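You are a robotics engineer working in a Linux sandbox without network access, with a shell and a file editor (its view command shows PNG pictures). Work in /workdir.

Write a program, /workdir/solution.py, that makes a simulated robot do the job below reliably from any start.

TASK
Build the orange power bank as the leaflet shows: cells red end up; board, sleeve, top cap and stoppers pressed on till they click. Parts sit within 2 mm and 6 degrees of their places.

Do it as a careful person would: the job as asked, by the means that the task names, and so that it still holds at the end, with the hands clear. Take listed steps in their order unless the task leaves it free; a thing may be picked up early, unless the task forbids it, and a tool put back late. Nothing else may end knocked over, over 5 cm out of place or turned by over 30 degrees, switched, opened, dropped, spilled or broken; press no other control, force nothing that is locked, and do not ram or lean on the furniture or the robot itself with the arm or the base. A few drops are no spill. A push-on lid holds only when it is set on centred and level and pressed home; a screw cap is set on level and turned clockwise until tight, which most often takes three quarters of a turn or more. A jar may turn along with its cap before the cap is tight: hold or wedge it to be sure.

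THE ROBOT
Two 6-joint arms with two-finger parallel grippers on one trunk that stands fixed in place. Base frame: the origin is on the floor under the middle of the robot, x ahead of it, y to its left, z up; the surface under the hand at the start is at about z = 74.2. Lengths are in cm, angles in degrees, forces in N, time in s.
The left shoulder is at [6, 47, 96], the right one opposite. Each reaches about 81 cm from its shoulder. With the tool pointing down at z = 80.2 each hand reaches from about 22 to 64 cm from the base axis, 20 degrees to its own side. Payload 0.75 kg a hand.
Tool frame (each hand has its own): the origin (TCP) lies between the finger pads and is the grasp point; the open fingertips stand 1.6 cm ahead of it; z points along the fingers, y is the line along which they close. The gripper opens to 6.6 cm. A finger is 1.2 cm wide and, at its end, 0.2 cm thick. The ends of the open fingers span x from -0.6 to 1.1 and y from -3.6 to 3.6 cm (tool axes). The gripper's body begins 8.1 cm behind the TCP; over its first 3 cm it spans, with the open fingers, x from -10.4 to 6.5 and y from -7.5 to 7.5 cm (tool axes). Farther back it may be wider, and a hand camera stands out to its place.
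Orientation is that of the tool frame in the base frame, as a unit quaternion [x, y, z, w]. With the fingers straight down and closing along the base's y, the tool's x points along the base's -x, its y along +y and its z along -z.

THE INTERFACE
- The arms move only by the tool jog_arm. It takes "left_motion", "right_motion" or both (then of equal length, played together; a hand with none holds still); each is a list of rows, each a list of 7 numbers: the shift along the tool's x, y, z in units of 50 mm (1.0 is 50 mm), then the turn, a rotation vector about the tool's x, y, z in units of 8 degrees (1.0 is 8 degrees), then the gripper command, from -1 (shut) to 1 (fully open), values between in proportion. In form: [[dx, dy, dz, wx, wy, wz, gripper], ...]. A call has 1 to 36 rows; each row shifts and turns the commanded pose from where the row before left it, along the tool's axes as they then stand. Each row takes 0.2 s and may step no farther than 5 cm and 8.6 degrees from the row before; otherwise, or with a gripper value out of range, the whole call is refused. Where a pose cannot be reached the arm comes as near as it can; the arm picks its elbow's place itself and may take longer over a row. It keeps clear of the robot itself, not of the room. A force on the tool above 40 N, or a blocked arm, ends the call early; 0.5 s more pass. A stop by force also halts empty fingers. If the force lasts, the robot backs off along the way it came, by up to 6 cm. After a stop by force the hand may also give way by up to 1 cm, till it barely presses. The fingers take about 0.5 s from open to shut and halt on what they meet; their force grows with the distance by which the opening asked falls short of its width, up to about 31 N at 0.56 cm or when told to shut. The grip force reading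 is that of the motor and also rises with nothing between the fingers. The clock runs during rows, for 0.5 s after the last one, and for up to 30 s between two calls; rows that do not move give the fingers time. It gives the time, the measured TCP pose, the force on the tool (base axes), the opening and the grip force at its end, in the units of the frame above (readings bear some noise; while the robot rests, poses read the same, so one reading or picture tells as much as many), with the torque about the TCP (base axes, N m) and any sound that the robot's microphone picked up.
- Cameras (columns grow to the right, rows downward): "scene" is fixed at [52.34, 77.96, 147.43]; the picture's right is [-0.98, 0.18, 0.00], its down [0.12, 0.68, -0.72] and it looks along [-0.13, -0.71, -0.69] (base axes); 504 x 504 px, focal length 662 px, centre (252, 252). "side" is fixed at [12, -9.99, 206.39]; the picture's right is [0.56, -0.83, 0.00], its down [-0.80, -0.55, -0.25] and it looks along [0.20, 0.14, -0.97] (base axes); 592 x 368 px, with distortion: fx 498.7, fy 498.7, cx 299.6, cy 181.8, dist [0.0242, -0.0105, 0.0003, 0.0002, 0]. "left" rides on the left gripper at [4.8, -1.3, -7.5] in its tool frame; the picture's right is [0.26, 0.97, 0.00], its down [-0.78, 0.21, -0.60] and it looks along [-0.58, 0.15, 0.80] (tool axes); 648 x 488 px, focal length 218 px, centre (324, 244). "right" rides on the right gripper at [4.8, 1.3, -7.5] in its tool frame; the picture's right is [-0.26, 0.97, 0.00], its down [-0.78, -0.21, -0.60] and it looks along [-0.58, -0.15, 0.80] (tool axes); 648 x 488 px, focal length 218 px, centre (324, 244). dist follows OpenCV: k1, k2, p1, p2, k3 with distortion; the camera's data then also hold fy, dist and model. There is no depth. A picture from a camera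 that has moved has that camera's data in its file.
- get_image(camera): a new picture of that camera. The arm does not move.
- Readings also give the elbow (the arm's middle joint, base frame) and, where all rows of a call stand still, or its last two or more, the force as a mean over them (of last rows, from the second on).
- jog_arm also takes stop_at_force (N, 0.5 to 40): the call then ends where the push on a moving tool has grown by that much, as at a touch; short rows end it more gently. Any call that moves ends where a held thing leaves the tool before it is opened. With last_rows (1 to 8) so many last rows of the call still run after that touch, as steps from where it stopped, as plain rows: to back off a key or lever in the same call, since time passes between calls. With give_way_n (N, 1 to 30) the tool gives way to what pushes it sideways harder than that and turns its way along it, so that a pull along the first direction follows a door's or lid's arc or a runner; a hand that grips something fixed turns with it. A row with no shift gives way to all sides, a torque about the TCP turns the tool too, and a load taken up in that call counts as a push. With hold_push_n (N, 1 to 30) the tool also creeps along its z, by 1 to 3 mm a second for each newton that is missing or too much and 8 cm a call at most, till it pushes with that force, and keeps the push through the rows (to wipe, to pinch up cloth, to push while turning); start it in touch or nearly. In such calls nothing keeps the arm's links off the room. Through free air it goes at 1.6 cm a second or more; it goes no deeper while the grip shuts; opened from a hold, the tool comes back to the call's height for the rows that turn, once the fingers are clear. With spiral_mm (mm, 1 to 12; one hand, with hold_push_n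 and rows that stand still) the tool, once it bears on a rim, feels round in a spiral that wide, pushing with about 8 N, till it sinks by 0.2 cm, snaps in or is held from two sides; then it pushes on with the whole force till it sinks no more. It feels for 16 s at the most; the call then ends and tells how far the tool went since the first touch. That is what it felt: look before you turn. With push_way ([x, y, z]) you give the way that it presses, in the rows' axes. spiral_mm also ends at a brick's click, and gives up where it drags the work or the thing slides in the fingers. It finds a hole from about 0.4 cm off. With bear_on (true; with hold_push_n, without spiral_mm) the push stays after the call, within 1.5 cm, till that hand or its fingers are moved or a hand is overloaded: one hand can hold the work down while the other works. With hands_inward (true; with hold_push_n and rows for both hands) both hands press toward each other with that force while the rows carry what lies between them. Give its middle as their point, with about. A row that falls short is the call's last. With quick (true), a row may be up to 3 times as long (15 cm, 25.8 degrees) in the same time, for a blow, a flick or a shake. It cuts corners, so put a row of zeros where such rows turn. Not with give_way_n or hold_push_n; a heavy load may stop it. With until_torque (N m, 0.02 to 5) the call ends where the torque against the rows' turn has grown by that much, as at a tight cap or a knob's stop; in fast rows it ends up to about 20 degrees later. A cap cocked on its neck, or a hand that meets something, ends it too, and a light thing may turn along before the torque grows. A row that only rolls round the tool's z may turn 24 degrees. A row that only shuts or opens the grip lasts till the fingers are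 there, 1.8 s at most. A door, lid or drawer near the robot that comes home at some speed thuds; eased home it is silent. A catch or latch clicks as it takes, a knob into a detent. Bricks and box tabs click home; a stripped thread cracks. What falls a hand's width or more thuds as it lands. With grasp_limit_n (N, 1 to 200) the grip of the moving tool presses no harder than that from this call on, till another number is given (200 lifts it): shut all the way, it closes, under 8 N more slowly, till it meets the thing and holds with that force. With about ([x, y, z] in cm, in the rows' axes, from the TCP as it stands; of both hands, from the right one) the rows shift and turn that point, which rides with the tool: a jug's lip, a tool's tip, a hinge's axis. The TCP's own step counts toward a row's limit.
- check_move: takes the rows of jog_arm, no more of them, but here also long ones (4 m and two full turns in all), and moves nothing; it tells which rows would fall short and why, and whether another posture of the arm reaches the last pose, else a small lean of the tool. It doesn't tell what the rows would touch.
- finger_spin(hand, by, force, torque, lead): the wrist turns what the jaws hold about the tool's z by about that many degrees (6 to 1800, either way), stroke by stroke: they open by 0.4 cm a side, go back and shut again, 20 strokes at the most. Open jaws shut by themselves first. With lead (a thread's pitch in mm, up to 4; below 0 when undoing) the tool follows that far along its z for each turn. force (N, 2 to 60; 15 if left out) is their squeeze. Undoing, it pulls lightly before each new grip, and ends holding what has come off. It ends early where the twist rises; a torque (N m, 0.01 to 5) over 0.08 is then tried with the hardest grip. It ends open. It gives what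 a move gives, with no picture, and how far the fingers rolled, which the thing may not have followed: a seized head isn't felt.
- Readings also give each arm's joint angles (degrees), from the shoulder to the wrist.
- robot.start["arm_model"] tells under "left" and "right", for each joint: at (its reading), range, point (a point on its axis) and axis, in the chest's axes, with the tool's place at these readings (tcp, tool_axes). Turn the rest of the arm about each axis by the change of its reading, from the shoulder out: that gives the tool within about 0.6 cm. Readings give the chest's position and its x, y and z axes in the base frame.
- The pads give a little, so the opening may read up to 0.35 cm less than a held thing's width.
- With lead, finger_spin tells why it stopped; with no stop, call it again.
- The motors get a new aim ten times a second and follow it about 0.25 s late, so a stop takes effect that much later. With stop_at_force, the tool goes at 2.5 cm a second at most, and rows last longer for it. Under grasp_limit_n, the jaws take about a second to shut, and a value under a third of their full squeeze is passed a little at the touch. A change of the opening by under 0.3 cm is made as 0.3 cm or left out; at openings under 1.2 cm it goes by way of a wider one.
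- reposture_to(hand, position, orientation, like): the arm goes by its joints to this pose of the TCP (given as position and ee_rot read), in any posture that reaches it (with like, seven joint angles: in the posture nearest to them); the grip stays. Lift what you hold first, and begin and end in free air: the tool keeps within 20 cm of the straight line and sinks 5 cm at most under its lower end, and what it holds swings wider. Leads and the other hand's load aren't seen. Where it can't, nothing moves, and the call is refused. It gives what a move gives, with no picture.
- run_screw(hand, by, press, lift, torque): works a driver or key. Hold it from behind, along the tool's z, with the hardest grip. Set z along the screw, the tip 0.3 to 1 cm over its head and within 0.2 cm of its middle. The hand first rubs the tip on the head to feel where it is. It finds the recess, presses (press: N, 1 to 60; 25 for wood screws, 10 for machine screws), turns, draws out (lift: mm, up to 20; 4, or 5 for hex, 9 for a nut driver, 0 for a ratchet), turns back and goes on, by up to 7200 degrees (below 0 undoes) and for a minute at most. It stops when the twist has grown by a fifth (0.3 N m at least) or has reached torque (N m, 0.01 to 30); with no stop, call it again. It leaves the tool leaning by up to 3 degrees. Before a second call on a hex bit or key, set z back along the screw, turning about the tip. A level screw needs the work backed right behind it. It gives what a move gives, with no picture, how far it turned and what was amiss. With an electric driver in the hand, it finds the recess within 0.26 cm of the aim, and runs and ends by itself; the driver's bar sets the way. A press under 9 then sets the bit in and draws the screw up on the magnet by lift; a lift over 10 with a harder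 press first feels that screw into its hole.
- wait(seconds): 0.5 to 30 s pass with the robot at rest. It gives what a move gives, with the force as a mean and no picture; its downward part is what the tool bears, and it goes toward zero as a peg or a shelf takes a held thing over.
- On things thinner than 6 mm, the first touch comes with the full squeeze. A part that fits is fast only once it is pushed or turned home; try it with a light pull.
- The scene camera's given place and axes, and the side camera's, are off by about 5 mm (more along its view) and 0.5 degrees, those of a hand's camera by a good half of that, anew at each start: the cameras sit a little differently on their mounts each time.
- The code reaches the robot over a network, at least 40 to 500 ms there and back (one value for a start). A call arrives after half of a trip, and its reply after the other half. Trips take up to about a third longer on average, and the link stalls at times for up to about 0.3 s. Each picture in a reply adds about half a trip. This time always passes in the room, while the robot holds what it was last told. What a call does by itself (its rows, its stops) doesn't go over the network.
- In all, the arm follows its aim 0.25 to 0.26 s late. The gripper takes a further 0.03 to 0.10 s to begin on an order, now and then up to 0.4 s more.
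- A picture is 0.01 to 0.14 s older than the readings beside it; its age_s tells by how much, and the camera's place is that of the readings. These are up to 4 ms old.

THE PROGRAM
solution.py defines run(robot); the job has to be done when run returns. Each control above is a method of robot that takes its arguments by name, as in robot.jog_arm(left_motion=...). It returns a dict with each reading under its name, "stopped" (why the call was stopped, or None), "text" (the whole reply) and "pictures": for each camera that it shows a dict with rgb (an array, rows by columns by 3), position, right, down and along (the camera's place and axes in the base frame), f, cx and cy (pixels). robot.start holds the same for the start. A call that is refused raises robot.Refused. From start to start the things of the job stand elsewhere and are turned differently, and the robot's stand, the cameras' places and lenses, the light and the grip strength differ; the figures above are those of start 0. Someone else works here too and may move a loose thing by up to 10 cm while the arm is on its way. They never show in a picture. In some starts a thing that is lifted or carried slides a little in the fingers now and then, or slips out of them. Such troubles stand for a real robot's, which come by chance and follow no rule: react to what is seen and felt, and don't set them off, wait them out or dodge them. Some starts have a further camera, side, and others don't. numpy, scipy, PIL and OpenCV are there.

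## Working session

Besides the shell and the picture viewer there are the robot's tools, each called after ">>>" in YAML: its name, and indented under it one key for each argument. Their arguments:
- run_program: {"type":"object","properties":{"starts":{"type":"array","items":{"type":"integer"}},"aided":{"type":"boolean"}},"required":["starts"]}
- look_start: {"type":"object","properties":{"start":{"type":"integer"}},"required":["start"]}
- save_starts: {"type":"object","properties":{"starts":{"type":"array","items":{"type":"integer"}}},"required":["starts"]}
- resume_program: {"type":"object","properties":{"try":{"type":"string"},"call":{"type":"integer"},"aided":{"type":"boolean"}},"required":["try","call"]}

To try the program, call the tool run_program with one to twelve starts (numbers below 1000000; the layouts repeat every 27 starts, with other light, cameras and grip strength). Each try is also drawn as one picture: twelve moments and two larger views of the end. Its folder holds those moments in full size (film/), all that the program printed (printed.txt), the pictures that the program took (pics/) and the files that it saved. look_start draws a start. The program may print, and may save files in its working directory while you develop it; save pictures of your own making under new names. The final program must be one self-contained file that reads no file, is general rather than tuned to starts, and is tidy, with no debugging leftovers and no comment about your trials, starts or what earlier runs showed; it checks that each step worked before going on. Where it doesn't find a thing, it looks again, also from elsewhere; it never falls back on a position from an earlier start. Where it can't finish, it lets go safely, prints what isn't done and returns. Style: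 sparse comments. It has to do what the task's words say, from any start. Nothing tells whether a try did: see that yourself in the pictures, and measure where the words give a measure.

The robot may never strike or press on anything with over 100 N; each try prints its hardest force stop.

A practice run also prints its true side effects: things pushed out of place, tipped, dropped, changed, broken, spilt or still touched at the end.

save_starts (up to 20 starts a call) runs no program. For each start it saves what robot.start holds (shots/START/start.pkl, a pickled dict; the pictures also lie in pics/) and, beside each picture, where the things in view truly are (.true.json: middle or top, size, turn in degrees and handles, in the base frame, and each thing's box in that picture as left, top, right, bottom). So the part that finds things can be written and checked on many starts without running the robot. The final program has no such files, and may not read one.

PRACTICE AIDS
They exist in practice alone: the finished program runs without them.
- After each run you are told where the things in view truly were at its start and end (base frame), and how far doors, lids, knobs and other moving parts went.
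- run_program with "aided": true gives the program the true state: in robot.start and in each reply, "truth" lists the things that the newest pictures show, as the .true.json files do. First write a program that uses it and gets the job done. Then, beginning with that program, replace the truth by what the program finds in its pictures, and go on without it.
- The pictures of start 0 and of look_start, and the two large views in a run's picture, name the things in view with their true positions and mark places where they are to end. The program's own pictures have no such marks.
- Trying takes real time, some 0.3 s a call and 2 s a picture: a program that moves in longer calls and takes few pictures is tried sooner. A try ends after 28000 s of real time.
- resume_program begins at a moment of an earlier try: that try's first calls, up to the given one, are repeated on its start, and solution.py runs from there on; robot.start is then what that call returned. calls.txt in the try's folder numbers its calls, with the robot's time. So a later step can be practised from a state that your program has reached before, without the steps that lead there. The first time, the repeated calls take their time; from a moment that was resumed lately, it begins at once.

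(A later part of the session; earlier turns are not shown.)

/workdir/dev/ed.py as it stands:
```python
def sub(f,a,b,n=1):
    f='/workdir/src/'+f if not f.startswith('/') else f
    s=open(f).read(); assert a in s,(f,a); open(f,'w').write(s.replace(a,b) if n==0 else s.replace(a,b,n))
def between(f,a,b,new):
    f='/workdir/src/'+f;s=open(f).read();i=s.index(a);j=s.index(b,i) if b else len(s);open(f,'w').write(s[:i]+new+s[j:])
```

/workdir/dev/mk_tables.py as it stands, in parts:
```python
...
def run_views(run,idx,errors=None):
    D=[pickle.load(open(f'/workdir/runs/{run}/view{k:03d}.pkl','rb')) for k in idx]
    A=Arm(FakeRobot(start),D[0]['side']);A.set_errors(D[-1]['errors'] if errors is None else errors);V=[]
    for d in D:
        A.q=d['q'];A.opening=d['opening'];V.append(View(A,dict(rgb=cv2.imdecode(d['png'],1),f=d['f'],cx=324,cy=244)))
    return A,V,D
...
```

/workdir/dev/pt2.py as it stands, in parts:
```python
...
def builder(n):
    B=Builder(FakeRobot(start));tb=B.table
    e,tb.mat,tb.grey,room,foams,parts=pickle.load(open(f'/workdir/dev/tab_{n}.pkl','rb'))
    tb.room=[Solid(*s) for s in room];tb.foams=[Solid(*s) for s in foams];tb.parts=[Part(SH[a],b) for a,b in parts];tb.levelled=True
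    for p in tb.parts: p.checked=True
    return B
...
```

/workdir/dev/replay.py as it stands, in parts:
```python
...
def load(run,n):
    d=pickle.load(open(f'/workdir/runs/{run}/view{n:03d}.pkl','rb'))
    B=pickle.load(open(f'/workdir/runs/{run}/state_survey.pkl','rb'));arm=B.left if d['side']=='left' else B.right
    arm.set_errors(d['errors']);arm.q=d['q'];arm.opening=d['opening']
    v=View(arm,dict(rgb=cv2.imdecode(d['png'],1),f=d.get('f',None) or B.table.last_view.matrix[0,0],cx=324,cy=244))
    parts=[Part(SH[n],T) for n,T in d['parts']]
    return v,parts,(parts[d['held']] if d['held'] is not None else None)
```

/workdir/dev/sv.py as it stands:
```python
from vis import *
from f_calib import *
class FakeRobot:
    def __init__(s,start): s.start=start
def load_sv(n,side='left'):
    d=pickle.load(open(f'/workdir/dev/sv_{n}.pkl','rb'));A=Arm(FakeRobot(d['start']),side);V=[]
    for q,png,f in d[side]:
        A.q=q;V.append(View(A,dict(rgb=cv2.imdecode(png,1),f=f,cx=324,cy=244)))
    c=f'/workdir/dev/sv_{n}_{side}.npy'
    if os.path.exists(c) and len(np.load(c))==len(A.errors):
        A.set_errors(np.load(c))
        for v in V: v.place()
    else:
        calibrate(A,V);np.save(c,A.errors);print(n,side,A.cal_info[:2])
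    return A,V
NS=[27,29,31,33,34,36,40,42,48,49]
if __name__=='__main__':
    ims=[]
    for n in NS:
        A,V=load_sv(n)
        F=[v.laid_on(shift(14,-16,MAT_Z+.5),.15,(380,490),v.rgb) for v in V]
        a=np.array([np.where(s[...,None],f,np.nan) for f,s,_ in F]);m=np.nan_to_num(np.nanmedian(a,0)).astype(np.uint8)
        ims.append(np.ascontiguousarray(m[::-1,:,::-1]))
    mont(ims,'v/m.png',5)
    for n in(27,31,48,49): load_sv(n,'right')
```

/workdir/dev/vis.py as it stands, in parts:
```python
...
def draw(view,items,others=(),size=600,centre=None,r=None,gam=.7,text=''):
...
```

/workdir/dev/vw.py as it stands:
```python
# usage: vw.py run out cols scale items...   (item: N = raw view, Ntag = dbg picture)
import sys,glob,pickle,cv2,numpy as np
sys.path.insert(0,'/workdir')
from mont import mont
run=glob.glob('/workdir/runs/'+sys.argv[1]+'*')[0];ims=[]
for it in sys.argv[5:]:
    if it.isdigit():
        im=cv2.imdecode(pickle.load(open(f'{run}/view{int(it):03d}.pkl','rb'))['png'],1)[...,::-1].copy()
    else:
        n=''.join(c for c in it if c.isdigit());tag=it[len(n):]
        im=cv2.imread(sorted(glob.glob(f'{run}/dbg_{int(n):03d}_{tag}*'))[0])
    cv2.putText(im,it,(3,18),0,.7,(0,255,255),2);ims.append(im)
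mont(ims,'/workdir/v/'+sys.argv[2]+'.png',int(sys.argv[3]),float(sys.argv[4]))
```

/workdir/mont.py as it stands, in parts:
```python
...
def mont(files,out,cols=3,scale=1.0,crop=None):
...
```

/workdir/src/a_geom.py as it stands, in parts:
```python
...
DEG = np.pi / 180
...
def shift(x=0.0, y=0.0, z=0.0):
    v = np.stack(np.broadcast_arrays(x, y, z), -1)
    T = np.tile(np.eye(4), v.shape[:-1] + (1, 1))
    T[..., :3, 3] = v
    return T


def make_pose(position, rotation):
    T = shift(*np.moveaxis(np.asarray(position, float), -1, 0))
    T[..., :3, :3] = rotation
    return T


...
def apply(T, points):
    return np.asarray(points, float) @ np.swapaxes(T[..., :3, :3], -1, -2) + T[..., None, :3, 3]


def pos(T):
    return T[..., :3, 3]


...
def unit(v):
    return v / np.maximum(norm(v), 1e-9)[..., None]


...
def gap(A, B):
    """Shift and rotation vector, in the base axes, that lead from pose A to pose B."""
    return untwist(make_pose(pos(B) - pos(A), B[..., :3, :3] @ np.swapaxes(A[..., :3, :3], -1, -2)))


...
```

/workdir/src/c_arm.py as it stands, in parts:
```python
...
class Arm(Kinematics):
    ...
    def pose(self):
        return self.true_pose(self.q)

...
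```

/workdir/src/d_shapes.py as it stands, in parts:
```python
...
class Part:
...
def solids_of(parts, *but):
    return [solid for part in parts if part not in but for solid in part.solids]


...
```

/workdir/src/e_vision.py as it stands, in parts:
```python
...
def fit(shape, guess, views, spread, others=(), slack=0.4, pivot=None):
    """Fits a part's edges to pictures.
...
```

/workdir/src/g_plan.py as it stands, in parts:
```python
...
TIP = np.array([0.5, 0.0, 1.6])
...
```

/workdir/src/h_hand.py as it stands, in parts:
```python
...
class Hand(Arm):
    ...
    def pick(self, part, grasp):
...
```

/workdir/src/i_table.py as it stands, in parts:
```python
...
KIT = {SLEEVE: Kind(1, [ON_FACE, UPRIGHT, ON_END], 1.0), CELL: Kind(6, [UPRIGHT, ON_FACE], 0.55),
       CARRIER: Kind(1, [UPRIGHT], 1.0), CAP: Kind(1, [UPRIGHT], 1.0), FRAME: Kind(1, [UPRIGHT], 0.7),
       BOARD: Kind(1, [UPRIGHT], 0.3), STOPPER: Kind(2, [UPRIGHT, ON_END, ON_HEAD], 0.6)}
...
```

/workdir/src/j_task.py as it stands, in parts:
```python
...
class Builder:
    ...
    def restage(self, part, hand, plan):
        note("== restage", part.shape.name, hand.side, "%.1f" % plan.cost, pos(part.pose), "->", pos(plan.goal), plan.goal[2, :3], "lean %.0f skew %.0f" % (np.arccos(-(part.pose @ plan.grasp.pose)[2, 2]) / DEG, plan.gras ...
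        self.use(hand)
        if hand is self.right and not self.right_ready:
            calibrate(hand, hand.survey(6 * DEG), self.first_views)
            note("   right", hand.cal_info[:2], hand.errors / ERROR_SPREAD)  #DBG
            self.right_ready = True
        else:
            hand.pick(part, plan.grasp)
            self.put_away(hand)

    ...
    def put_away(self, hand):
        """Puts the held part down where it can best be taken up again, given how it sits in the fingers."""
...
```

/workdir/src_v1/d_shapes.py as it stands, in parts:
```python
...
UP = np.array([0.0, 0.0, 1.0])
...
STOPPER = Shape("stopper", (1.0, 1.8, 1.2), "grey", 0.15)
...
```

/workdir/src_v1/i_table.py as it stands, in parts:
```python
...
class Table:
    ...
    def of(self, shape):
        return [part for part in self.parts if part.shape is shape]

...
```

```bash
cat /tmp/o1 /tmp/o2
```

```text
0 0 74s car:L12/l0/s0 [47] ce1/0 ce1/0 ce2/0 ce2/6 ce4/12 ce4/12 fra:R19/l18/s0 fr3/6 bo3/0 sle:L35/l32/s0~ sle:L13/l45/s0 sl4/0 ca6/0 st4/6 st5/12
0 1 75s car:L12/l0/s0 [47] ce1/0 ce1/0 ce2/0 ce2/6 ce4/12 ce4/12 fra:R19/l18/s0 fr3/6 bo3/0 sle:L14/l45/s0 sl4/0 ca6/0 st4/6 st5/12
2 0 51s [52] ce1/0 ce2/6 ce2/6 ce2/6 ce5/18 cel:L17/l18/s0 ce4/12 fr3/6 boa:L14/l17/s10 bo2/0 sle:L16/l45/s0 sl4/0 ca6/0 st3/0 st4/12
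2 1 52s [52] ce1/0 ce2/6 ce2/6 ce2/6 ce5/18 cel:L14/l36/s0 ce4/12 fr3/6 boa:L14/l17/s10 bo2/0 sle:L38/l32/s0~ sle:L15/l45/s0 sl4/0 ca6/0 st3/0 st4/12
4 0 79s car:R25/l24/s0 [52] ce1/0 ce1/0 ce2/6 ce2/6 ce5/6 ce4/12 fr5/6 bo3/6 sle:L42/l32/s-10~ sle:L13/l32/s0 sl4/0 ca7/0 st4/6 st9/30
4 1 82s car:R25/l24/s0 [52] ce1/0 ce1/0 ce2/6 ce2/6 ce5/6 ce4/12 fr5/6 bo3/6 sle:L42/l32/s-10~ sle:L13/l38/s0 sl4/0 ca7/0 st4/6 st9/30
6 0 61s [49] ce1/0 ce2/0 ce2/0 ce2/6 ce5/12 cel:L32/l6/s0~ cel:L10/l42/s0 ce4/12 fr4/6 bo5/18 sle:L48/l45/s-10~ sle:L16/l45/s0 sl4/0 ca6/0 st3/0 sto:L19/l24/s-30 st2/0
6 1 55s [49] ce1/0 ce2/0 ce2/0 ce2/6 ce5/12 cel:L13/l36/s0 ce4/12 fr4/6 bo5/18 sle:R28/l45/s0 sl5/12 ca6/0 st3/0 sto:L19/l24/s-30 st2/0
13 0 88s car:L5/l6/s0 [48] ce1/0 ce2/6 ce1/0 ce2/6 ce4/12 ce4/12 fr4/6 bo3/6 sle:R57/l32/s20~ sle:R51/l32/s0~ sle:L18/l38/s0 sl4/6 ca7/0 st6/12 sto:R13/l18/s0 st2/0
13 1 88s car:L5/l6/s0 [48] ce1/0 ce2/6 ce1/0 ce2/6 ce4/12 ce4/12 fr4/6 bo3/6 sle:L19/l32/s0 sl4/6 ca7/0 st6/12 sto:R13/l18/s0 st2/0
15 0 55s [47] ce1/0 ce1/0 ce2/6 ce2/6 ce4/12 ce5/18 fra:L14/l12/s0 fr3/0 bo2/0 sle:R61/l32/s30~ sle:L19/l32/s0 sl4/0 cap:L11/l30/s0 ca6/0 st2/0 st4/0
15 1 59s [47] ce1/0 ce1/0 ce2/6 ce2/6 ce4/12 ce5/18 fra:L14/l12/s0 fr3/0 bo2/0 sle:L54/l32/s30~ sle:L15/l32/s0 sl4/0 cap:L11/l30/s0 ca6/0 st2/0 st4/0
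21 0 223s car:L4/l6/s0 [47] ce1/0 ce1/0 ce2/6 ce2/6 ce4/12 ce7/24 fr4/6 boa:L10/l24/s0 bo2/0 sle:L17/l32/s0 sl4/0 ca6/0 sto:R109/l17/s0~ sto:R118/l0/s0~ sto:R118/l0/s0~ sto:R118/l0/s0~ sto:R118/l0/s0~ sto:R118/l0/s0~ FAILED loop stopper 1
```

```bash
cd /workdir && cat > dev/q2.py <<'E'
from pt2 import *
for n in (21,7,4):
    B=builder(n)
    for p in B.table.of(STOPPER): print(n,pos(p.middle),p.pose[2,:3],p.pose[:3,2])
    print([ (np.round(t['centre'],1),t['tilt'],t['yaw']) for t in pickle.load(open('/workdir/dev/truth.pkl','rb'))[n] if t['name']=='dust stopper'])
E
python dev/q2.py; cat /tmp/o1 /tmp/o2 | tail -n +9 | cut -c1-250
```

```text
21 [37.66  6.11 74.75] [ 0.01 -0.08 -1.  ] [-0.02  0.08 -1.  ]
21 [59.15 -0.2  74.56] [-0.06 -0.    1.  ] [0.01 0.06 1.  ]
[(array([36.9,  5.1, 74.8]), 0, -152.0), (array([58.8, -2. , 74.7]), 92, 0.0)]
7 [46.79  6.06 74.78] [-0.01  0.01  1.  ] [ 0.01 -0.    1.  ]
7 [59.29  6.03 74.46] [-0.1  -0.02  0.99] [0.1  0.03 0.99]
[(array([46.9,  6. , 74.8]), 0, 32.0), (array([59.4,  6. , 74.5]), 90, -9.0)]
4 [44.48  2.04 74.79] [-0.04 -0.04  1.  ] [-0.05 -0.02  1.  ]
4 [60.29  9.11 74.7 ] [-0.01  0.05  1.  ] [0.05 0.02 1.  ]
[(array([43.3,  0.8, 74.8]), 0, 152.0), (array([59.1,  7.5, 74.7]), 12, 89.0)]
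13 0 88s car:L5/l6/s0 [48] ce1/0 ce2/6 ce1/0 ce2/6 ce4/12 ce4/12 fr4/6 bo3/6 sle:R57/l32/s20~ sle:R51/l32/s0~ sle:L18/l38/s0 sl4/6 ca7/0 st6/12 sto:R13/l18/s0 st2/0
13 1 88s car:L5/l6/s0 [48] ce1/0 ce2/6 ce1/0 ce2/6 ce4/12 ce4/12 fr4/6 bo3/6 sle:L19/l32/s0 sl4/6 ca7/0 st6/12 sto:R13/l18/s0 st2/0
15 0 55s [47] ce1/0 ce1/0 ce2/6 ce2/6 ce4/12 ce5/18 fra:L14/l12/s0 fr3/0 bo2/0 sle:R61/l32/s30~ sle:L19/l32/s0 sl4/0 cap:L11/l30/s0 ca6/0 st2/0 st4/0
15 1 59s [47] ce1/0 ce1/0 ce2/6 ce2/6 ce4/12 ce5/18 fra:L14/l12/s0 fr3/0 bo2/0 sle:L54/l32/s30~ sle:L15/l32/s0 sl4/0 cap:L11/l30/s0 ca6/0 st2/0 st4/0
21 0 223s car:L4/l6/s0 [47] ce1/0 ce1/0 ce2/6 ce2/6 ce4/12 ce7/24 fr4/6 boa:L10/l24/s0 bo2/0 sle:L17/l32/s0 sl4/0 ca6/0 sto:R109/l17/s0~ sto:R118/l0/s0~ sto:R118/l0/s0~ sto:R118/l0/s0~ sto:R118/l0/s0~ sto:R118/l0/s0~ FAILED loop stopper 1
```

```bash
cd /workdir && python - <<'E'
import sys; sys.path.insert(0,'/workdir/dev')
from ed import *
sub('j_task.py','''            hand.pick(part, plan.grasp)
            self.put_away(hand)''','''            part.dead_ends.append(part.pose)
            hand.pick(part, plan.grasp)
            self.put_away(hand)''')
E
python build.py dbg 5 900; pkill -f pt2.py; cat /tmp/o1 /tmp/o2 | cut -c1-250 | grep -vE "^(0|2|4|6|13|15) "
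```

```text
2121 lines
7 0 78s [30] ce1/0 ce2/6 ce2/6 ce2/6 ce4/12 ce5/12 fr3/0 bo2/0 sle:L13/l38/s0 sl4/0 ca6/0 st3/6 sto:L14/l30/s-10 st2/0
21 0 223s car:L4/l6/s0 [47] ce1/0 ce1/0 ce2/6 ce2/6 ce4/12 ce7/24 fr4/6 boa:L10/l24/s0 bo2/0 sle:L17/l32/s0 sl4/0 ca6/0 sto:R109/l17/s0~ sto:R118/l0/s0~ sto:R118/l0/s0~ sto:R118/l0/s0~ sto:R118/l0/s0~ sto:R118/l0/s0~ FAILED loop stopper 1
```

>>> run_program:
  starts: [108,118,123,110,122,129]
  aided: true

```text
start 108: the program ran to its end; ended at 1067 s after 646 calls; force stops 0; side effects: none; picture: runs/028_start108/film.png
truly, at the start (base frame, cm): cell carrier middle [31.9, -4.6, 75.4], turned 33.0 degrees; lithium cell middle [55.4, 36.9, 77.4], turned 174.0 degrees; lithium cell middle [55.4, 26.2, 77.4], turned 161.0 degrees; lithium cell middle [55.2, 20.1, 77.4], turned 93.0 degrees; lithium cell middle [46.3, 39.5, 77.4], turned 140.0 degrees; lithium cell middle [30.8, 27.9, 77.4], turned 52.0 degrees; lithium cell middle [42.0, 20.9, 77.4], turned -39.0 degrees; contact frame middle [50.4, -1.7, 74.8], turned -148.0 degrees; charger board middle [28.3, 10.7, 75.5], turned -25.0 degrees; case sleeve middle [54.3, 9.3, 76.8], turned 95.0 degrees; top cap middle [42.5, 9.8, 74.7], turned 162.0 degrees; dust stopper middle [41.7, -3.8, 74.8], turned 25.0 degrees; dust stopper middle [56.0, 16.1, 74.8], turned -92.0 degrees; upper cover middle [28.5, -14.0, 74.7], turned -90.0 degrees; lower cover middle [28.5, -24.0, 74.7], turned -90.0 degrees; back shell middle [45.5, -14.5, 75.1], turned -90.0 degrees
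truly, at the end (base frame, cm): cell carrier middle [33.4, 32.2, 75.4], turned -81.0 degrees; lithium cell middle [32.3, 32.0, 77.9], turned 85.0 degrees; lithium cell middle [32.0, 34.2, 77.9], turned 65.0 degrees; lithium cell middle [32.7, 29.9, 77.9], turned 40.0 degrees; lithium cell middle [34.8, 30.2, 77.9], turned -117.0 degrees; lithium cell middle [34.5, 32.3, 77.9], turned 133.0 degrees; lithium cell middle [34.1, 34.5, 77.9], turned 110.0 degrees; contact frame middle [33.4, 32.2, 81.3], turned 99.0 degrees; charger board middle [33.4, 32.2, 82.5], turned -82.0 degrees; case sleeve middle [33.4, 32.2, 79.1], turned 99.0 degrees; top cap middle [33.4, 32.2, 83.4], turned -81.0 degrees; dust stopper middle [33.7, 30.2, 84.0], turned -82.0 degrees; dust stopper middle [33.1, 34.2, 84.0], turned 99.0 degrees; speaker box middle [28.5, -37.0, 75.2], turned -90.0 degrees; camera window middle [28.0, -31.0, 75.1], turned -90.0 degrees; board cleaner cap middle [15.0, 71.3, 111.6], turned 0.0 degrees
The power bank is built.
END calls 646 t 1067.3 cpu 136

start 118: the program ran to its end; ended at 903 s after 467 calls; force stops 0; side effects: none; picture: runs/028_start118/film.png
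truly, at the start (base frame, cm): cell carrier middle [57.5, 22.6, 75.4], turned -103.0 degrees; lithium cell middle [55.7, 38.5, 77.4], turned 106.0 degrees; lithium cell middle [50.0, 24.3, 77.4], turned 100.0 degrees; lithium cell middle [52.4, 7.4, 77.4], turned 28.0 degrees; lithium cell middle [36.6, 27.4, 77.4], turned 137.0 degrees; lithium cell middle [33.8, 34.8, 77.4], turned -128.0 degrees; lithium cell middle [33.8, 11.6, 77.4], turned 8.0 degrees; contact frame middle [45.1, 3.8, 74.8], turned 167.0 degrees; charger board middle [40.1, 12.7, 75.0], turned -1.0 degrees; case sleeve middle [27.5, -4.8, 76.8], turned 166.0 degrees; top cap middle [27.4, 20.7, 74.7], turned 68.0 degrees; dust stopper middle [50.3, 40.0, 74.8], turned 61.0 degrees; dust stopper middle [46.7, 12.7, 74.8], turned -36.0 degrees; upper cover middle [28.5, -14.0, 74.7], turned -90.0 degrees; back shell middle [45.5, -14.5, 75.1], turned -90.0 degrees; flex cable middle [40.0, -24.0, 74.8], turned -90.0 degrees
truly, at the end (base frame, cm): cell carrier middle [52.5, 16.8, 75.4], turned -163.0 degrees; lithium cell middle [52.2, 17.9, 77.9], turned 74.0 degrees; lithium cell middle [54.2, 18.5, 77.9], turned 152.0 degrees; lithium cell middle [54.9, 16.4, 77.9], turned 28.0 degrees; lithium cell middle [52.8, 15.8, 77.9], turned 101.0 degrees; lithium cell middle [50.7, 15.1, 77.9], turned 139.0 degrees; lithium cell middle [50.0, 17.3, 77.9], turned -107.0 degrees; contact frame middle [52.4, 16.8, 81.3], turned -163.0 degrees; charger board middle [52.4, 16.8, 82.5], turned 16.0 degrees; case sleeve middle [52.5, 16.8, 79.1], turned -163.0 degrees; top cap middle [27.4, 20.7, 74.7], turned 68.0 degrees; dust stopper middle [50.3, 40.0, 74.8], turned 61.0 degrees; dust stopper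 middle [46.7, 12.7, 74.8], turned -36.0 degrees; upper cover middle [28.5, -14.0, 74.7], turned -90.0 degrees; speaker box middle [28.5, -37.0, 75.2], turned -90.0 degrees; camera window middle [28.0, -31.0, 75.1], turned -90.0 degrees
too many failures
END calls 467 t 902.4 cpu 108

start 123: the program ran to its end; ended at 1118 s after 560 calls; force stops 0; side effects: none; picture: runs/028_start123/film.png
truly, at the start (base frame, cm): cell carrier middle [32.7, 8.7, 75.4], turned 60.0 degrees; lithium cell middle [48.8, 43.7, 77.4], turned 73.0 degrees; lithium cell middle [52.4, 35.3, 77.4], turned 110.0 degrees; lithium cell middle [42.0, -2.8, 77.4], turned 166.0 degrees; lithium cell middle [34.8, 43.0, 77.4], turned -24.0 degrees; lithium cell middle [36.0, 34.5, 77.4], turned 70.0 degrees; lithium cell middle [37.1, 20.5, 77.4], turned 58.0 degrees; contact frame middle [20.9, -0.6, 74.8], turned -169.0 degrees; charger board middle [48.8, 23.4, 75.0], turned 144.0 degrees; case sleeve middle [47.3, 3.3, 76.8], turned -95.0 degrees; top cap middle [22.7, 32.6, 74.7], turned -66.0 degrees; dust stopper middle [41.3, 20.5, 74.8], turned 45.0 degrees; dust stopper middle [33.1, 26.8, 74.8], turned 34.0 degrees; back shell middle [40.5, -9.5, 75.1], turned -90.0 degrees; upper cover middle [23.5, -9.0, 74.7], turned -90.0 degrees; flex cable middle [35.0, -19.0, 74.8], turned -90.0 degrees
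truly, at the end (base frame, cm): cell carrier middle [33.3, 8.3, 75.4], turned 60.0 degrees; lithium cell middle [34.3, 7.7, 77.9], turned 118.0 degrees; lithium cell middle [33.2, 5.8, 77.9], turned 120.0 degrees; lithium cell middle [35.4, 9.6, 77.9], turned 77.0 degrees; lithium cell middle [33.4, 10.7, 77.9], turned 57.0 degrees; lithium cell middle [31.3, 6.9, 77.9], turned -29.0 degrees; contact frame middle [33.3, 8.2, 81.3], turned 60.0 degrees; case sleeve middle [33.3, 8.3, 79.1], turned -120.0 degrees; top cap middle [33.3, 8.3, 83.4], turned 60.0 degrees; dust stopper middle [32.3, 6.5, 84.0], turned 60.0 degrees; dust stopper middle [34.3, 10.0, 84.0], turned 60.0 degrees; speaker box middle [23.5, -32.0, 75.2], turned -90.0 degrees; camera window middle [23.0, -26.0, 75.1], turned -90.0 degrees; lower cover middle [23.5, -19.0, 74.7], turned -90.0 degrees; flex cable middle [35.0, -19.0, 74.8], turned -90.0 degrees; upper cover middle [23.5, -9.0, 74.7], turned -90.0 degrees
The power bank is built.
END calls 560 t 1118.2 cpu 114

start 110: the program ran to its end; ended at 986 s after 581 calls; force stops 0; side effects: none; picture: runs/028_start110/film.png
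truly, at the start (base frame, cm): cell carrier middle [50.7, 20.3, 75.4], turned -93.0 degrees; lithium cell middle [61.0, 40.4, 77.4], turned -6.0 degrees; lithium cell middle [59.8, 35.0, 77.4], turned -157.0 degrees; lithium cell middle [61.8, 25.4, 77.4], turned -96.0 degrees; lithium cell middle [49.5, 51.3, 74.9], turned 2.0 degrees; lithium cell middle [33.4, 45.9, 77.4], turned 78.0 degrees; lithium cell middle [42.8, 15.4, 77.4], turned 11.0 degrees; contact frame middle [33.8, 27.5, 74.8], turned -63.0 degrees; charger board middle [62.2, 17.0, 75.0], turned -151.0 degrees; case sleeve middle [54.9, 1.6, 76.8], turned -77.0 degrees; top cap middle [36.1, 39.4, 74.7], turned -23.0 degrees; dust stopper middle [54.9, 43.8, 74.8], turned -125.0 degrees; dust stopper middle [43.8, 20.5, 74.8], turned 59.0 degrees; upper cover middle [33.5, -9.0, 74.7], turned -90.0 degrees; lower cover middle [33.5, -19.0, 74.7], turned -90.0 degrees; back shell middle [50.5, -9.5, 75.1], turned -90.0 degrees
truly, at the end (base frame, cm): cell carrier middle [51.4, 19.9, 75.4], turned -93.0 degrees; lithium cell middle [52.5, 19.8, 77.9], turned -2.0 degrees; lithium cell middle [50.5, 22.2, 77.9], turned 126.0 degrees; lithium cell middle [52.4, 17.6, 77.9], turned -128.0 degrees; lithium cell middle [52.6, 22.0, 77.9], turned 98.0 degrees; lithium cell middle [50.2, 17.8, 77.9], turned -9.0 degrees; lithium cell middle [50.3, 19.9, 77.9], turned 24.0 degrees; contact frame middle [51.4, 19.9, 81.3], turned -93.0 degrees; charger board middle [51.4, 19.9, 82.5], turned -93.0 degrees; case sleeve middle [51.4, 19.9, 79.1], turned -93.0 degrees; top cap middle [51.4, 19.9, 83.4], turned -93.0 degrees; dust stopper middle [51.3, 17.9, 84.0], turned 87.0 degrees; dust stopper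 middle [51.5, 21.9, 84.0], turned 85.0 degrees; speaker box middle [33.5, -32.0, 75.2], turned -90.0 degrees; camera window middle [33.0, -26.0, 75.1], turned -90.0 degrees; lower cover middle [33.5, -19.0, 74.7], turned -90.0 degrees
The power bank is built.
END calls 581 t 985.5 cpu 108

start 122: the program ran to its end; ended at 885 s after 428 calls; force stops 0; side effects: bk sleeve is still touched; picture: runs/028_start122/film.png
truly, at the start (base frame, cm): cell carrier middle [42.8, 19.0, 75.4], turned -141.0 degrees; lithium cell middle [53.8, 30.0, 77.4], turned 82.0 degrees; lithium cell middle [54.1, 35.4, 77.4], turned 140.0 degrees; lithium cell middle [56.7, 12.2, 77.4], turned 180.0 degrees; lithium cell middle [31.9, 32.3, 77.4], turned 50.0 degrees; lithium cell middle [31.2, 37.4, 77.4], turned 164.0 degrees; lithium cell middle [36.1, 27.9, 77.4], turned -104.0 degrees; contact frame middle [53.5, 19.2, 74.8], turned 39.0 degrees; charger board middle [31.3, 16.0, 75.7], turned 41.0 degrees; case sleeve middle [44.1, 7.7, 76.8], turned -84.0 degrees; top cap middle [53.5, 45.5, 74.7], turned 95.0 degrees; dust stopper middle [26.1, 33.3, 74.8], turned 60.0 degrees; dust stopper middle [28.8, 5.8, 74.8], turned -98.0 degrees; upper cover middle [28.5, -9.0, 74.7], turned -90.0 degrees; back shell middle [45.5, -9.5, 75.1], turned -90.0 degrees; flex cable middle [40.0, -19.0, 74.8], turned -90.0 degrees
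truly, at the end (base frame, cm): cell carrier middle [42.9, 19.0, 75.4], turned -142.0 degrees; lithium cell middle [40.5, 18.6, 77.9], turned -19.0 degrees; lithium cell middle [43.9, 21.2, 77.9], turned -176.0 degrees; lithium cell middle [45.3, 19.5, 77.9], turned 4.0 degrees; lithium cell middle [43.5, 18.2, 77.9], turned 49.0 degrees; lithium cell middle [41.8, 16.8, 77.9], turned 94.0 degrees; lithium cell middle [42.2, 19.9, 77.9], turned -109.0 degrees; contact frame middle [53.8, 9.2, 76.1], turned 92.0 degrees; charger board middle [52.9, 9.2, 75.3], turned 93.0 degrees; case sleeve middle [44.6, 20.4, 89.0], turned 39.0 degrees; top cap middle [53.5, 45.5, 74.7], turned 95.0 degrees; dust stopper middle [26.1, 33.3, 74.8], turned 60.0 degrees; dust stopper middle [28.8, 5.8, 74.8], turned -98.0 degrees; leaflet middle [75.0, 22.7, 87.3], turned -85.0 degrees; back shell middle [45.5, -9.5, 75.1], turned -90.0 degrees; speaker box middle [28.5, -32.0, 75.2], turned -90.0 degrees
too many failures
END calls 428 t 884.8 cpu 109

start 129: the program ran to its end; ended at 1084 s after 561 calls; force stops 0; side effects: none; picture: runs/028_start129/film.png
truly, at the start (base frame, cm): cell carrier middle [47.1, 6.2, 75.4], turned -58.0 degrees; lithium cell middle [43.7, 37.9, 77.4], turned 88.0 degrees; lithium cell middle [47.0, 29.5, 77.4], turned -50.0 degrees; lithium cell middle [46.4, -6.2, 77.4], turned -138.0 degrees; lithium cell middle [38.0, 30.0, 77.4], turned -34.0 degrees; lithium cell middle [37.1, 21.8, 77.4], turned 162.0 degrees; lithium cell middle [26.7, 34.5, 77.4], turned 6.0 degrees; contact frame middle [37.4, -3.1, 74.8], turned 174.0 degrees; charger board middle [57.4, 4.0, 75.0], turned -17.0 degrees; case sleeve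 middle [55.8, 34.7, 76.8], turned -77.0 degrees; top cap middle [26.9, 22.2, 74.7], turned 91.0 degrees; dust stopper middle [36.9, 5.1, 74.8], turned -152.0 degrees; dust stopper middle [58.8, -2.0, 74.7], turned 0.0 degrees; upper cover middle [28.5, -14.0, 74.7], turned -90.0 degrees; back shell middle [45.5, -14.5, 75.1], turned -90.0 degrees; flex cable middle [40.0, -24.0, 74.8], turned -90.0 degrees
truly, at the end (base frame, cm): cell carrier middle [41.2, 13.9, 75.4], turned -34.0 degrees; lithium cell middle [41.8, 14.9, 77.9], turned 172.0 degrees; lithium cell middle [38.8, 14.3, 77.9], turned -65.0 degrees; lithium cell middle [40.6, 13.0, 77.9], turned -53.0 degrees; lithium cell middle [42.4, 11.8, 77.9], turned 178.0 degrees; lithium cell middle [43.6, 13.6, 77.9], turned 44.0 degrees; contact frame middle [41.2, 13.9, 81.3], turned -34.0 degrees; charger board middle [41.2, 13.9, 82.5], turned 146.0 degrees; case sleeve middle [41.2, 13.9, 79.1], turned -34.0 degrees; top cap middle [41.6, 13.9, 83.9], turned 142.0 degrees; dust stopper middle [36.9, 5.1, 74.8], turned -152.0 degrees; dust stopper middle [58.8, -2.0, 74.7], turned 0.0 degrees; back shell middle [45.5, -14.5, 75.1], turned -90.0 degrees; new battery middle [52.0, -23.5, 75.2], turned -90.0 degrees; flex cable middle [40.0, -24.0, 74.8], turned -90.0 degrees; upper cover middle [28.5, -14.0, 74.7], turned -90.0 degrees
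too many failures
END calls 561 t 1083.2 cpu 135
```

```bash
cd /workdir; for d in runs/028_*; do echo $d; cp $d/table.pkl dev/tab_$(( ${d##*start} % 27 )).pkl; grep -E "^(!!|== restage)|TEXT [^h]" $d/log.txt | cut -c1-130 ; done; ./lg 028_start118 "== top cap" 40
```

```text
runs/028_start108
== restage carrier left 11.5 [32.27 -4.74 74.2 ] -> [33.5  34.25 74.2 ] [0. 0. 1.] lean 0 skew 0
== restage frame right 18.7 [50.83 -1.88 74.17] -> [39.5   2.75 74.2 ] [0. 0. 1.] lean 18 skew 0
== restage frame right 18.5 [50.83 -1.88 74.17] -> [39.5   2.75 74.2 ] [0. 0. 1.] lean 18 skew 0
== restage sleeve left 43.6 [50.46  8.72 76.81] -> [46.33 12.48 76.8 ] [0. 1. 0.] lean 32 skew 0
== restage sleeve left 25.9 [46.36 12.46 76.84] -> [48.5  16.25 74.2 ] [0. 0. 1.] lean 32 skew 0
!!  stopper 2 the stack is not where it was
!!  stopper 2 the stack is not where it was
runs/028_start110
== restage cell left 16.7 [49.39 47.22 75.1 ] -> [58.25 38.75 74.2 ] [0. 0. 1.] lean 18 skew 0
!!  cell 6 there is no clear way
== restage cell left 18.7 [49.32 47.17 75.07] -> [58.25 38.75 74.2 ] [0. 0. 1.] lean 20 skew 0
== restage sleeve left 16.1 [58.25  1.49 76.81] -> [32.75 29.75 74.2 ] [0. 0. 1.] lean 45 skew 0
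!!  sleeve the sleeve is not where it was
== restage sleeve left 34.8 [34.67 30.65 76.92] -> [32.75 25.4  76.8 ] [0. 1. 0.] lean 32 skew 0
== restage sleeve left 14.2 [32.86 25.44 76.89] -> [32.75 29.75 74.2 ] [0. 0. 1.] lean 45 skew 0
runs/028_start118
== restage carrier left 13.0 [56.88 21.69 74.21] -> [53.45 32.15 74.2 ] [0. 0. 1.] lean 6 skew 0
!!  carrier the carrier is not where it was
== restage carrier left 22.4 [58.75 29.89 74.21] -> [53.45 32.15 74.2 ] [0. 0. 1.] lean 24 skew -10
== restage sleeve left 15.7 [25.29 -9.66 76.81] -> [38.45  9.65 74.2 ] [0. 0. 1.] lean 45 skew 0
!!  top cap the fingers missed the cap
!!  top cap the fingers missed the cap
!!  top cap the fingers missed the cap
!!  top cap the fingers missed the cap
runs/028_start122
== restage sleeve left 14.8 [47.47  8.38 76.8 ] -> [41.15  5.45 74.2 ] [0. 0. 1.] lean 38 skew 0
!!  sleeve the sleeve is not where it was
== restage sleeve left 38.9 [39.77  3.26 76.85] -> [27.65 10.1  76.8 ] [0. 1. 0.] lean 32 skew 0
   TEXT left hand out of reach, approached as far as the arm can: row 21 (row 21: the arm would meet the robot's body; short by 0.
!!  sleeve the arm was stopped on its way
!!  sleeve the arm was stopped on its way
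== restage sleeve left 43.5 [29.62 23.31 77.75] -> [28.47 36.18 76.8 ] [0. 1. 0.] lean 26 skew 10
== restage sleeve left 15.7 [30.01 36.95 76.87] -> [39.65  3.95 74.2 ] [0. 0. 1.] lean 38 skew 0
!!  sleeve the stack is not where it was
!!  sleeve the stack is not where it was
runs/028_start123
== restage frame left 14.3 [19.77 -1.11 74.15] -> [49.4  31.25 74.2 ] [0. 0. 1.] lean 12 skew 0
== restage sleeve right 79.9 [50.65  1.82 76.81] -> [49.48  7.33 76.8 ] [0. 1. 0.] lean 32 skew 30
== restage sleeve right 79.1 [50.65  1.82 76.81] -> [49.48  7.33 76.8 ] [0. 1. 0.] lean 32 skew 30
   TEXT stopped in row 2 (right hand): the held thing left the tool; the commanded pose is now the measured one
!!  sleeve the hand met something
== restage sleeve left 17.9 [53.12  6.87 76.85] -> [46.4  11.75 74.2 ] [0. 0. 1.] lean 32 skew 0
!!  sleeve the sleeve is not where it was
== restage sleeve left 14.4 [44.94  8.91 76.83] -> [46.4  11.75 74.2 ] [0. 0. 1.] lean 32 skew 0
== restage cap left 11.3 [22.09 32.13 74.2 ] -> [47.9  20.75 74.2 ] [0. 0. 1.] lean 30 skew 0
runs/028_start129
== restage carrier left 3.5 [47.46  6.84 74.2 ] -> [41.  14.6 74.2] [0. 0. 1.] lean 6 skew 0
   TEXT stopped in row 4 (left hand): the held thing left the tool; the commanded pose is now the measured one
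!!  cell 6 the arm was stopped on its way
!!  contact frame the frame is not where it was
== restage board left 10.2 [57.77  4.72 74.19] -> [33.5 29.6 74.2] [0. 0. 1.] lean 24 skew 0
== restage sleeve left 17.9 [60.03 36.55 76.81] -> [32.  32.6 74.2] [0. 0. 1.] lean 32 skew 0
!!  sleeve the sleeve is not where it was
== restage sleeve left 14.8 [31.21 28.38 76.98] -> [32.  32.6 74.2] [0. 0. 1.] lean 45 skew 0
   TEXT stopped in row 9 (left hand): the held thing left the tool; the commanded pose is now the measured one
!!  top cap the arm was stopped on its way
== restage cap right 16.0 [ 46.09 -13.29  73.91] -> [39.5 -1.9 74.2] [0. 0. 1.] lean 3 skew 0
== restage cap right 15.8 [ 46.09 -13.29  73.91] -> [39.5 -1.9 74.2] [0. 0. 1.] lean 3 skew 0
!!  top cap the cap is not where it was
== top cap 8.2 [26.69 20.2  74.2 ] lean 0 5.2 0.0
  see cap #85 [0.05 0.02 0.02] [ 0.2  0.1 -0.1] 0.94 100
  grip [ 0.17 -0.25  0.71] [-0.75 -0.29  0.  ] 6.4 0.0
!!  top cap the fingers missed the cap
   at call 410
== top cap 8.0 [26.74 20.22 74.22] lean 0 5.2 0.0
  see cap #90 [-0.02 -0.   -0.03] [-0.1  0.1  0.1] 0.92 100
  grip [ 0.16 -0.25  0.52] [-0.32 -0.45  0.18] 6.4 0.0
!!  top cap the fingers missed the cap
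   at call 429
== top cap 8.1 [26.72 20.22 74.19] lean 0 5.2 0.0
  see cap #95 [ 0.   -0.01  0.01] [0.2 0.  0. ] 0.93 100
  grip [ 0.2  -0.25  0.51] [-0.67 -0.31  0.14] 6.4 0.0
!!  top cap the fingers missed the cap
   at call 448
== top cap 8.1 [26.72 20.21 74.2 ] lean 0 5.2 0.0
  see cap #100 [ 0.    0.02 -0.  ] [ 0.   0.1 -0.1] 0.93 100
  grip [ 0.15 -0.13  0.43] [-0.36 -0.2  -0.17] 6.4 0.1
!!  top cap the fingers missed the cap
   at call 467
```

```bash
cd /workdir && python dev/vw.py 028_start118 a 3 0.8 85 87 100; grep -A2 "grip \[ 0.17 -0.25" runs/028_start118/log.txt; sed -n 395,412p runs/028_start118/calls.txt
```

```text
  grip [ 0.17 -0.25  0.71] [-0.75 -0.29  0.  ] 6.4 0.0 bias [[ 0.28 -0.3   0.76  0.23 -0.53  0.15]
 [ 0.13 -0.28  0.68  0.35 -0.65  0.28]]
!!  top cap the fingers missed the cap
395 751.5 s jog_arm
396 752.8 s jog_arm
397 753.8 s jog_arm
398 755.2 s jog_arm
399 757.0 s jog_arm
400 758.8 s jog_arm
401 759.1 s get_image
402 764.2 s jog_arm
403 764.5 s get_image
404 766.8 s jog_arm
405 768.0 s jog_arm
406 769.2 s jog_arm
407 770.4 s jog_arm
408 771.6 s jog_arm
409 772.9 s jog_arm
410 774.9 s jog_arm
411 776.7 s jog_arm
412 777.9 s jog_arm
```

View /workdir/v/a.png

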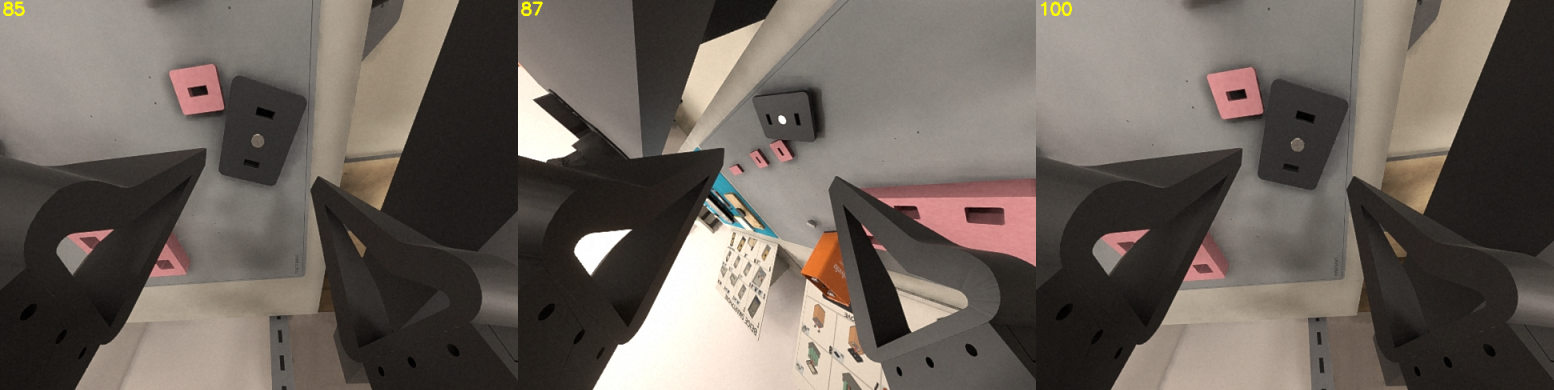

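```bash
cd /workdir && for s in 110 122 123 129; do echo "--- $s"; grep -B9 "sleeve is not where" runs/028_start$s/log.txt | grep -v "^ \[" | sed -E 's/ bias.*//' | cut -c1-140; done; echo; grep -A8 "restage sleeve left 14" runs/028_start110/log.txt | grep -v "^ \[" | sed -E 's/ bias.*//' | cut -c1-140
```

```text
--- 110
#### done 9 call 334 t 585.4
== restage sleeve left 16.1 [58.25  1.49 76.81] -> [32.75 29.75 74.2 ] [0. 0. 1.] lean 45 skew 0
  see sleeve #74 [-0.05  0.    0.01] [ 0.2 -0.2 -0. ] 0.89 79
  grip [ 0.01 -0.03 -0.01] [-0.02 -0.27 -0.37] 0.12 33.4
  held sleeve #75 [ 0.14 -0.01 -1.92] [-6.3 31.2  1.3] 0.61 86
  put (array([32.75, 29.75, 74.2 ]), array([0., 0., 1.]))
  held sleeve #76 [-0.01  0.16 -1.24] [0.6 0.1 0. ] 0.66 85
  see sleeve #77 [-0.96 -0.19 -0.01] [ 0.3 -1.   0. ] 0.29 99
!!  sleeve the sleeve is not where it was
--- 122
#### done 9 call 251 t 504.7
== restage sleeve left 14.8 [47.47  8.38 76.8 ] -> [41.15  5.45 74.2 ] [0. 0. 1.] lean 38 skew 0
  see sleeve #64 [-0.03  0.01  0.03] [-0.1 -0.4  0.2] 0.96 82
  grip [0.08 0.14 0.09] [-0.34  0.2   0.15] 0.11 32.9
  held sleeve #65 [ 0.36 -0.14 -2.21] [-4.4 33.9 -0.8] 0.68 64
  put (array([41.15,  5.45, 74.2 ]), array([0., 0., 1.]))
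  held sleeve #66 [-0.02  0.03 -0.06] [ 0.2  0.1 -0.1] 0.70 64
  see sleeve #67 [0.29 0.94 0.  ] [ 0.1 -0.2  4.9] 0.31 96
!!  sleeve the sleeve is not where it was
--- 123
     hint sleeve [48.97  5.58 76.85] [-0.  1.  0.] 0.83 374
== restage sleeve left 17.9 [53.12  6.87 76.85] -> [46.4  11.75 74.2 ] [0. 0. 1.] lean 32 skew 0
  see sleeve #91 [ 0.05  0.   -0.02] [0.2 0.2 0.3] 0.95 83
  grip [ 0.06 -0.07  0.01] [ 0.04  0.22 -0.3 ] 0.12 33.6
  held sleeve #92 [ 0.12  0.18 -1.84] [-10.7  33.9   0.6] 0.62 48
  put (array([46.4 , 11.75, 74.2 ]), array([0., 0., 1.]))
  held sleeve #93 [-0.03 -0.04 -0.  ] [-0.2 -0.2 -0.7] 0.58 47
  see sleeve #94 [-0.12  0.07 -0.01] [-0.7  0.1 -0.6] 0.30 88
!!  sleeve the sleeve is not where it was
--- 129
#### done 9 call 376 t 724.2
== restage sleeve left 17.9 [60.03 36.55 76.81] -> [32.  32.6 74.2] [0. 0. 1.] lean 32 skew 0
  see sleeve #90 [0.09 0.01 0.06] [-0.2  0.1 -0.3] 0.80 83
  grip [ 0.13 -0.05  0.09] [-0.47  0.05  0.8 ] 0.11 32.9
  held sleeve #91 [ 0.36  0.04 -1.84] [-9.5 34.4 -1. ] 0.64 59
  put (array([32. , 32.6, 74.2]), array([0., 0., 1.]))
  held sleeve #92 [-0.02 -0.06 -1.21] [ 0.1 -0.2 -0.8] 0.74 58
  see sleeve #93 [-0.16  1.38  0.  ] [ 0.  -0.   0.7] 0.30 80
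!!  sleeve the sleeve is not where it was

== restage sleeve left 14.2 [32.86 25.44 76.89] -> [32.75 29.75 74.2 ] [0. 0. 1.] lean 45 skew 0
  see sleeve #86 [-0.02 -0.02  0.01] [ 0.4 -0.3 -0.1] 0.91 79
  grip [ 0.04 -0.02  0.06] [ 0.    0.27 -0.11] 0.12 33.0
  held sleeve #87 [-0.02  0.02  0.02] [ 0.   0.2 -0.1] 0.89 49
  put (array([32.75, 29.75, 74.2 ]), array([0., 0., 1.]))
  held sleeve #88 [-0.02 -0.25 -0.71] [-4.1  0.4  0.3] 0.71 59
  see sleeve #89 [-0.19  0.28  0.07] [-0.2  0.1 -0.4] 0.86 78
== sleeve 3.7 [32.62 29.87 74.27] lean 0 5.2 0.0
```

```bash
cd /workdir && python dev/vw.py 028_start110 a 4 0.6 74 75 75held 76 76held 87 87held 88held
```

```text
(no output)
```

View /workdir/v/a.png

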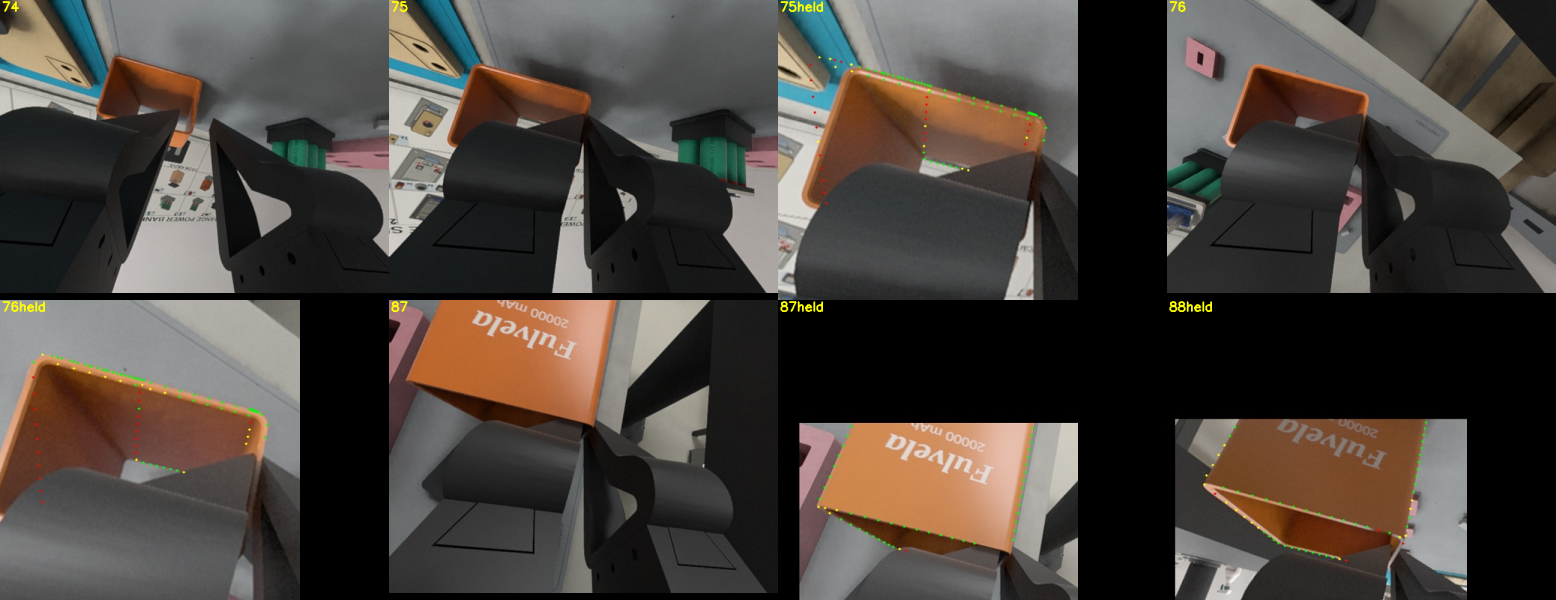

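```bash
cd /workdir && cat > dev/q3.py <<'E'
from mk_tables import *
SH={s.name:s for s in KIT}
ims=[]
for run,k in (('028_start110',75),('028_start110',88),('028_start122',65),('028_start123',92),('028_start129',91)):
    A,(V,),(d,)=run_views(run,[k]);P=[Part(SH[a],b) for a,b in d['parts']];p=P[d['held']]
    others=solids_of(P,p);across=V.tool[:3,1];ahead=unit(np.cross(across,UP))
    pivot=make_pose(apply(V.tool,TIP-.5*UP)[0],np.c_[ahead,across,np.cross(ahead,across)])
    r=fit(p.shape,p.pose,[V],[0.07,0.05,0.15,0.02,0.1,0.02],others,.15,pivot);g=gap(p.middle,r.pose@shift(*p.shape.middle))
    print(run,k,g[:3],g[3:]/DEG,r.support,r.count)
    ims+=[draw(V,[(p.shape,p.pose)],others,400),draw(V,[(p.shape,r.pose)],others,400)]
mont(ims,'v/a.png',4,1)
E
python dev/q3.py
```

```text
028_start110 75 [0.07 0.09 0.08] [-0.71 -0.05  1.15] 0.24283637170855155 46.0
028_start110 88 [-0.01 -0.09  0.01] [-1.11 -0.11  0.33] 0.328451442070777 48.0
028_start122 65 [ 0.03  0.   -0.02] [ 0.01  0.8  -0.18] 0.09267873750852923 26.0
028_start123 92 [-0.  0.  0.] [ 0.01 -0.    0.  ] 0.03886737397477537 27.0
028_start129 91 [-0. -0.  0.] [ 0.   -0.02  0.01] 0.0018238556028165598 29.0
```

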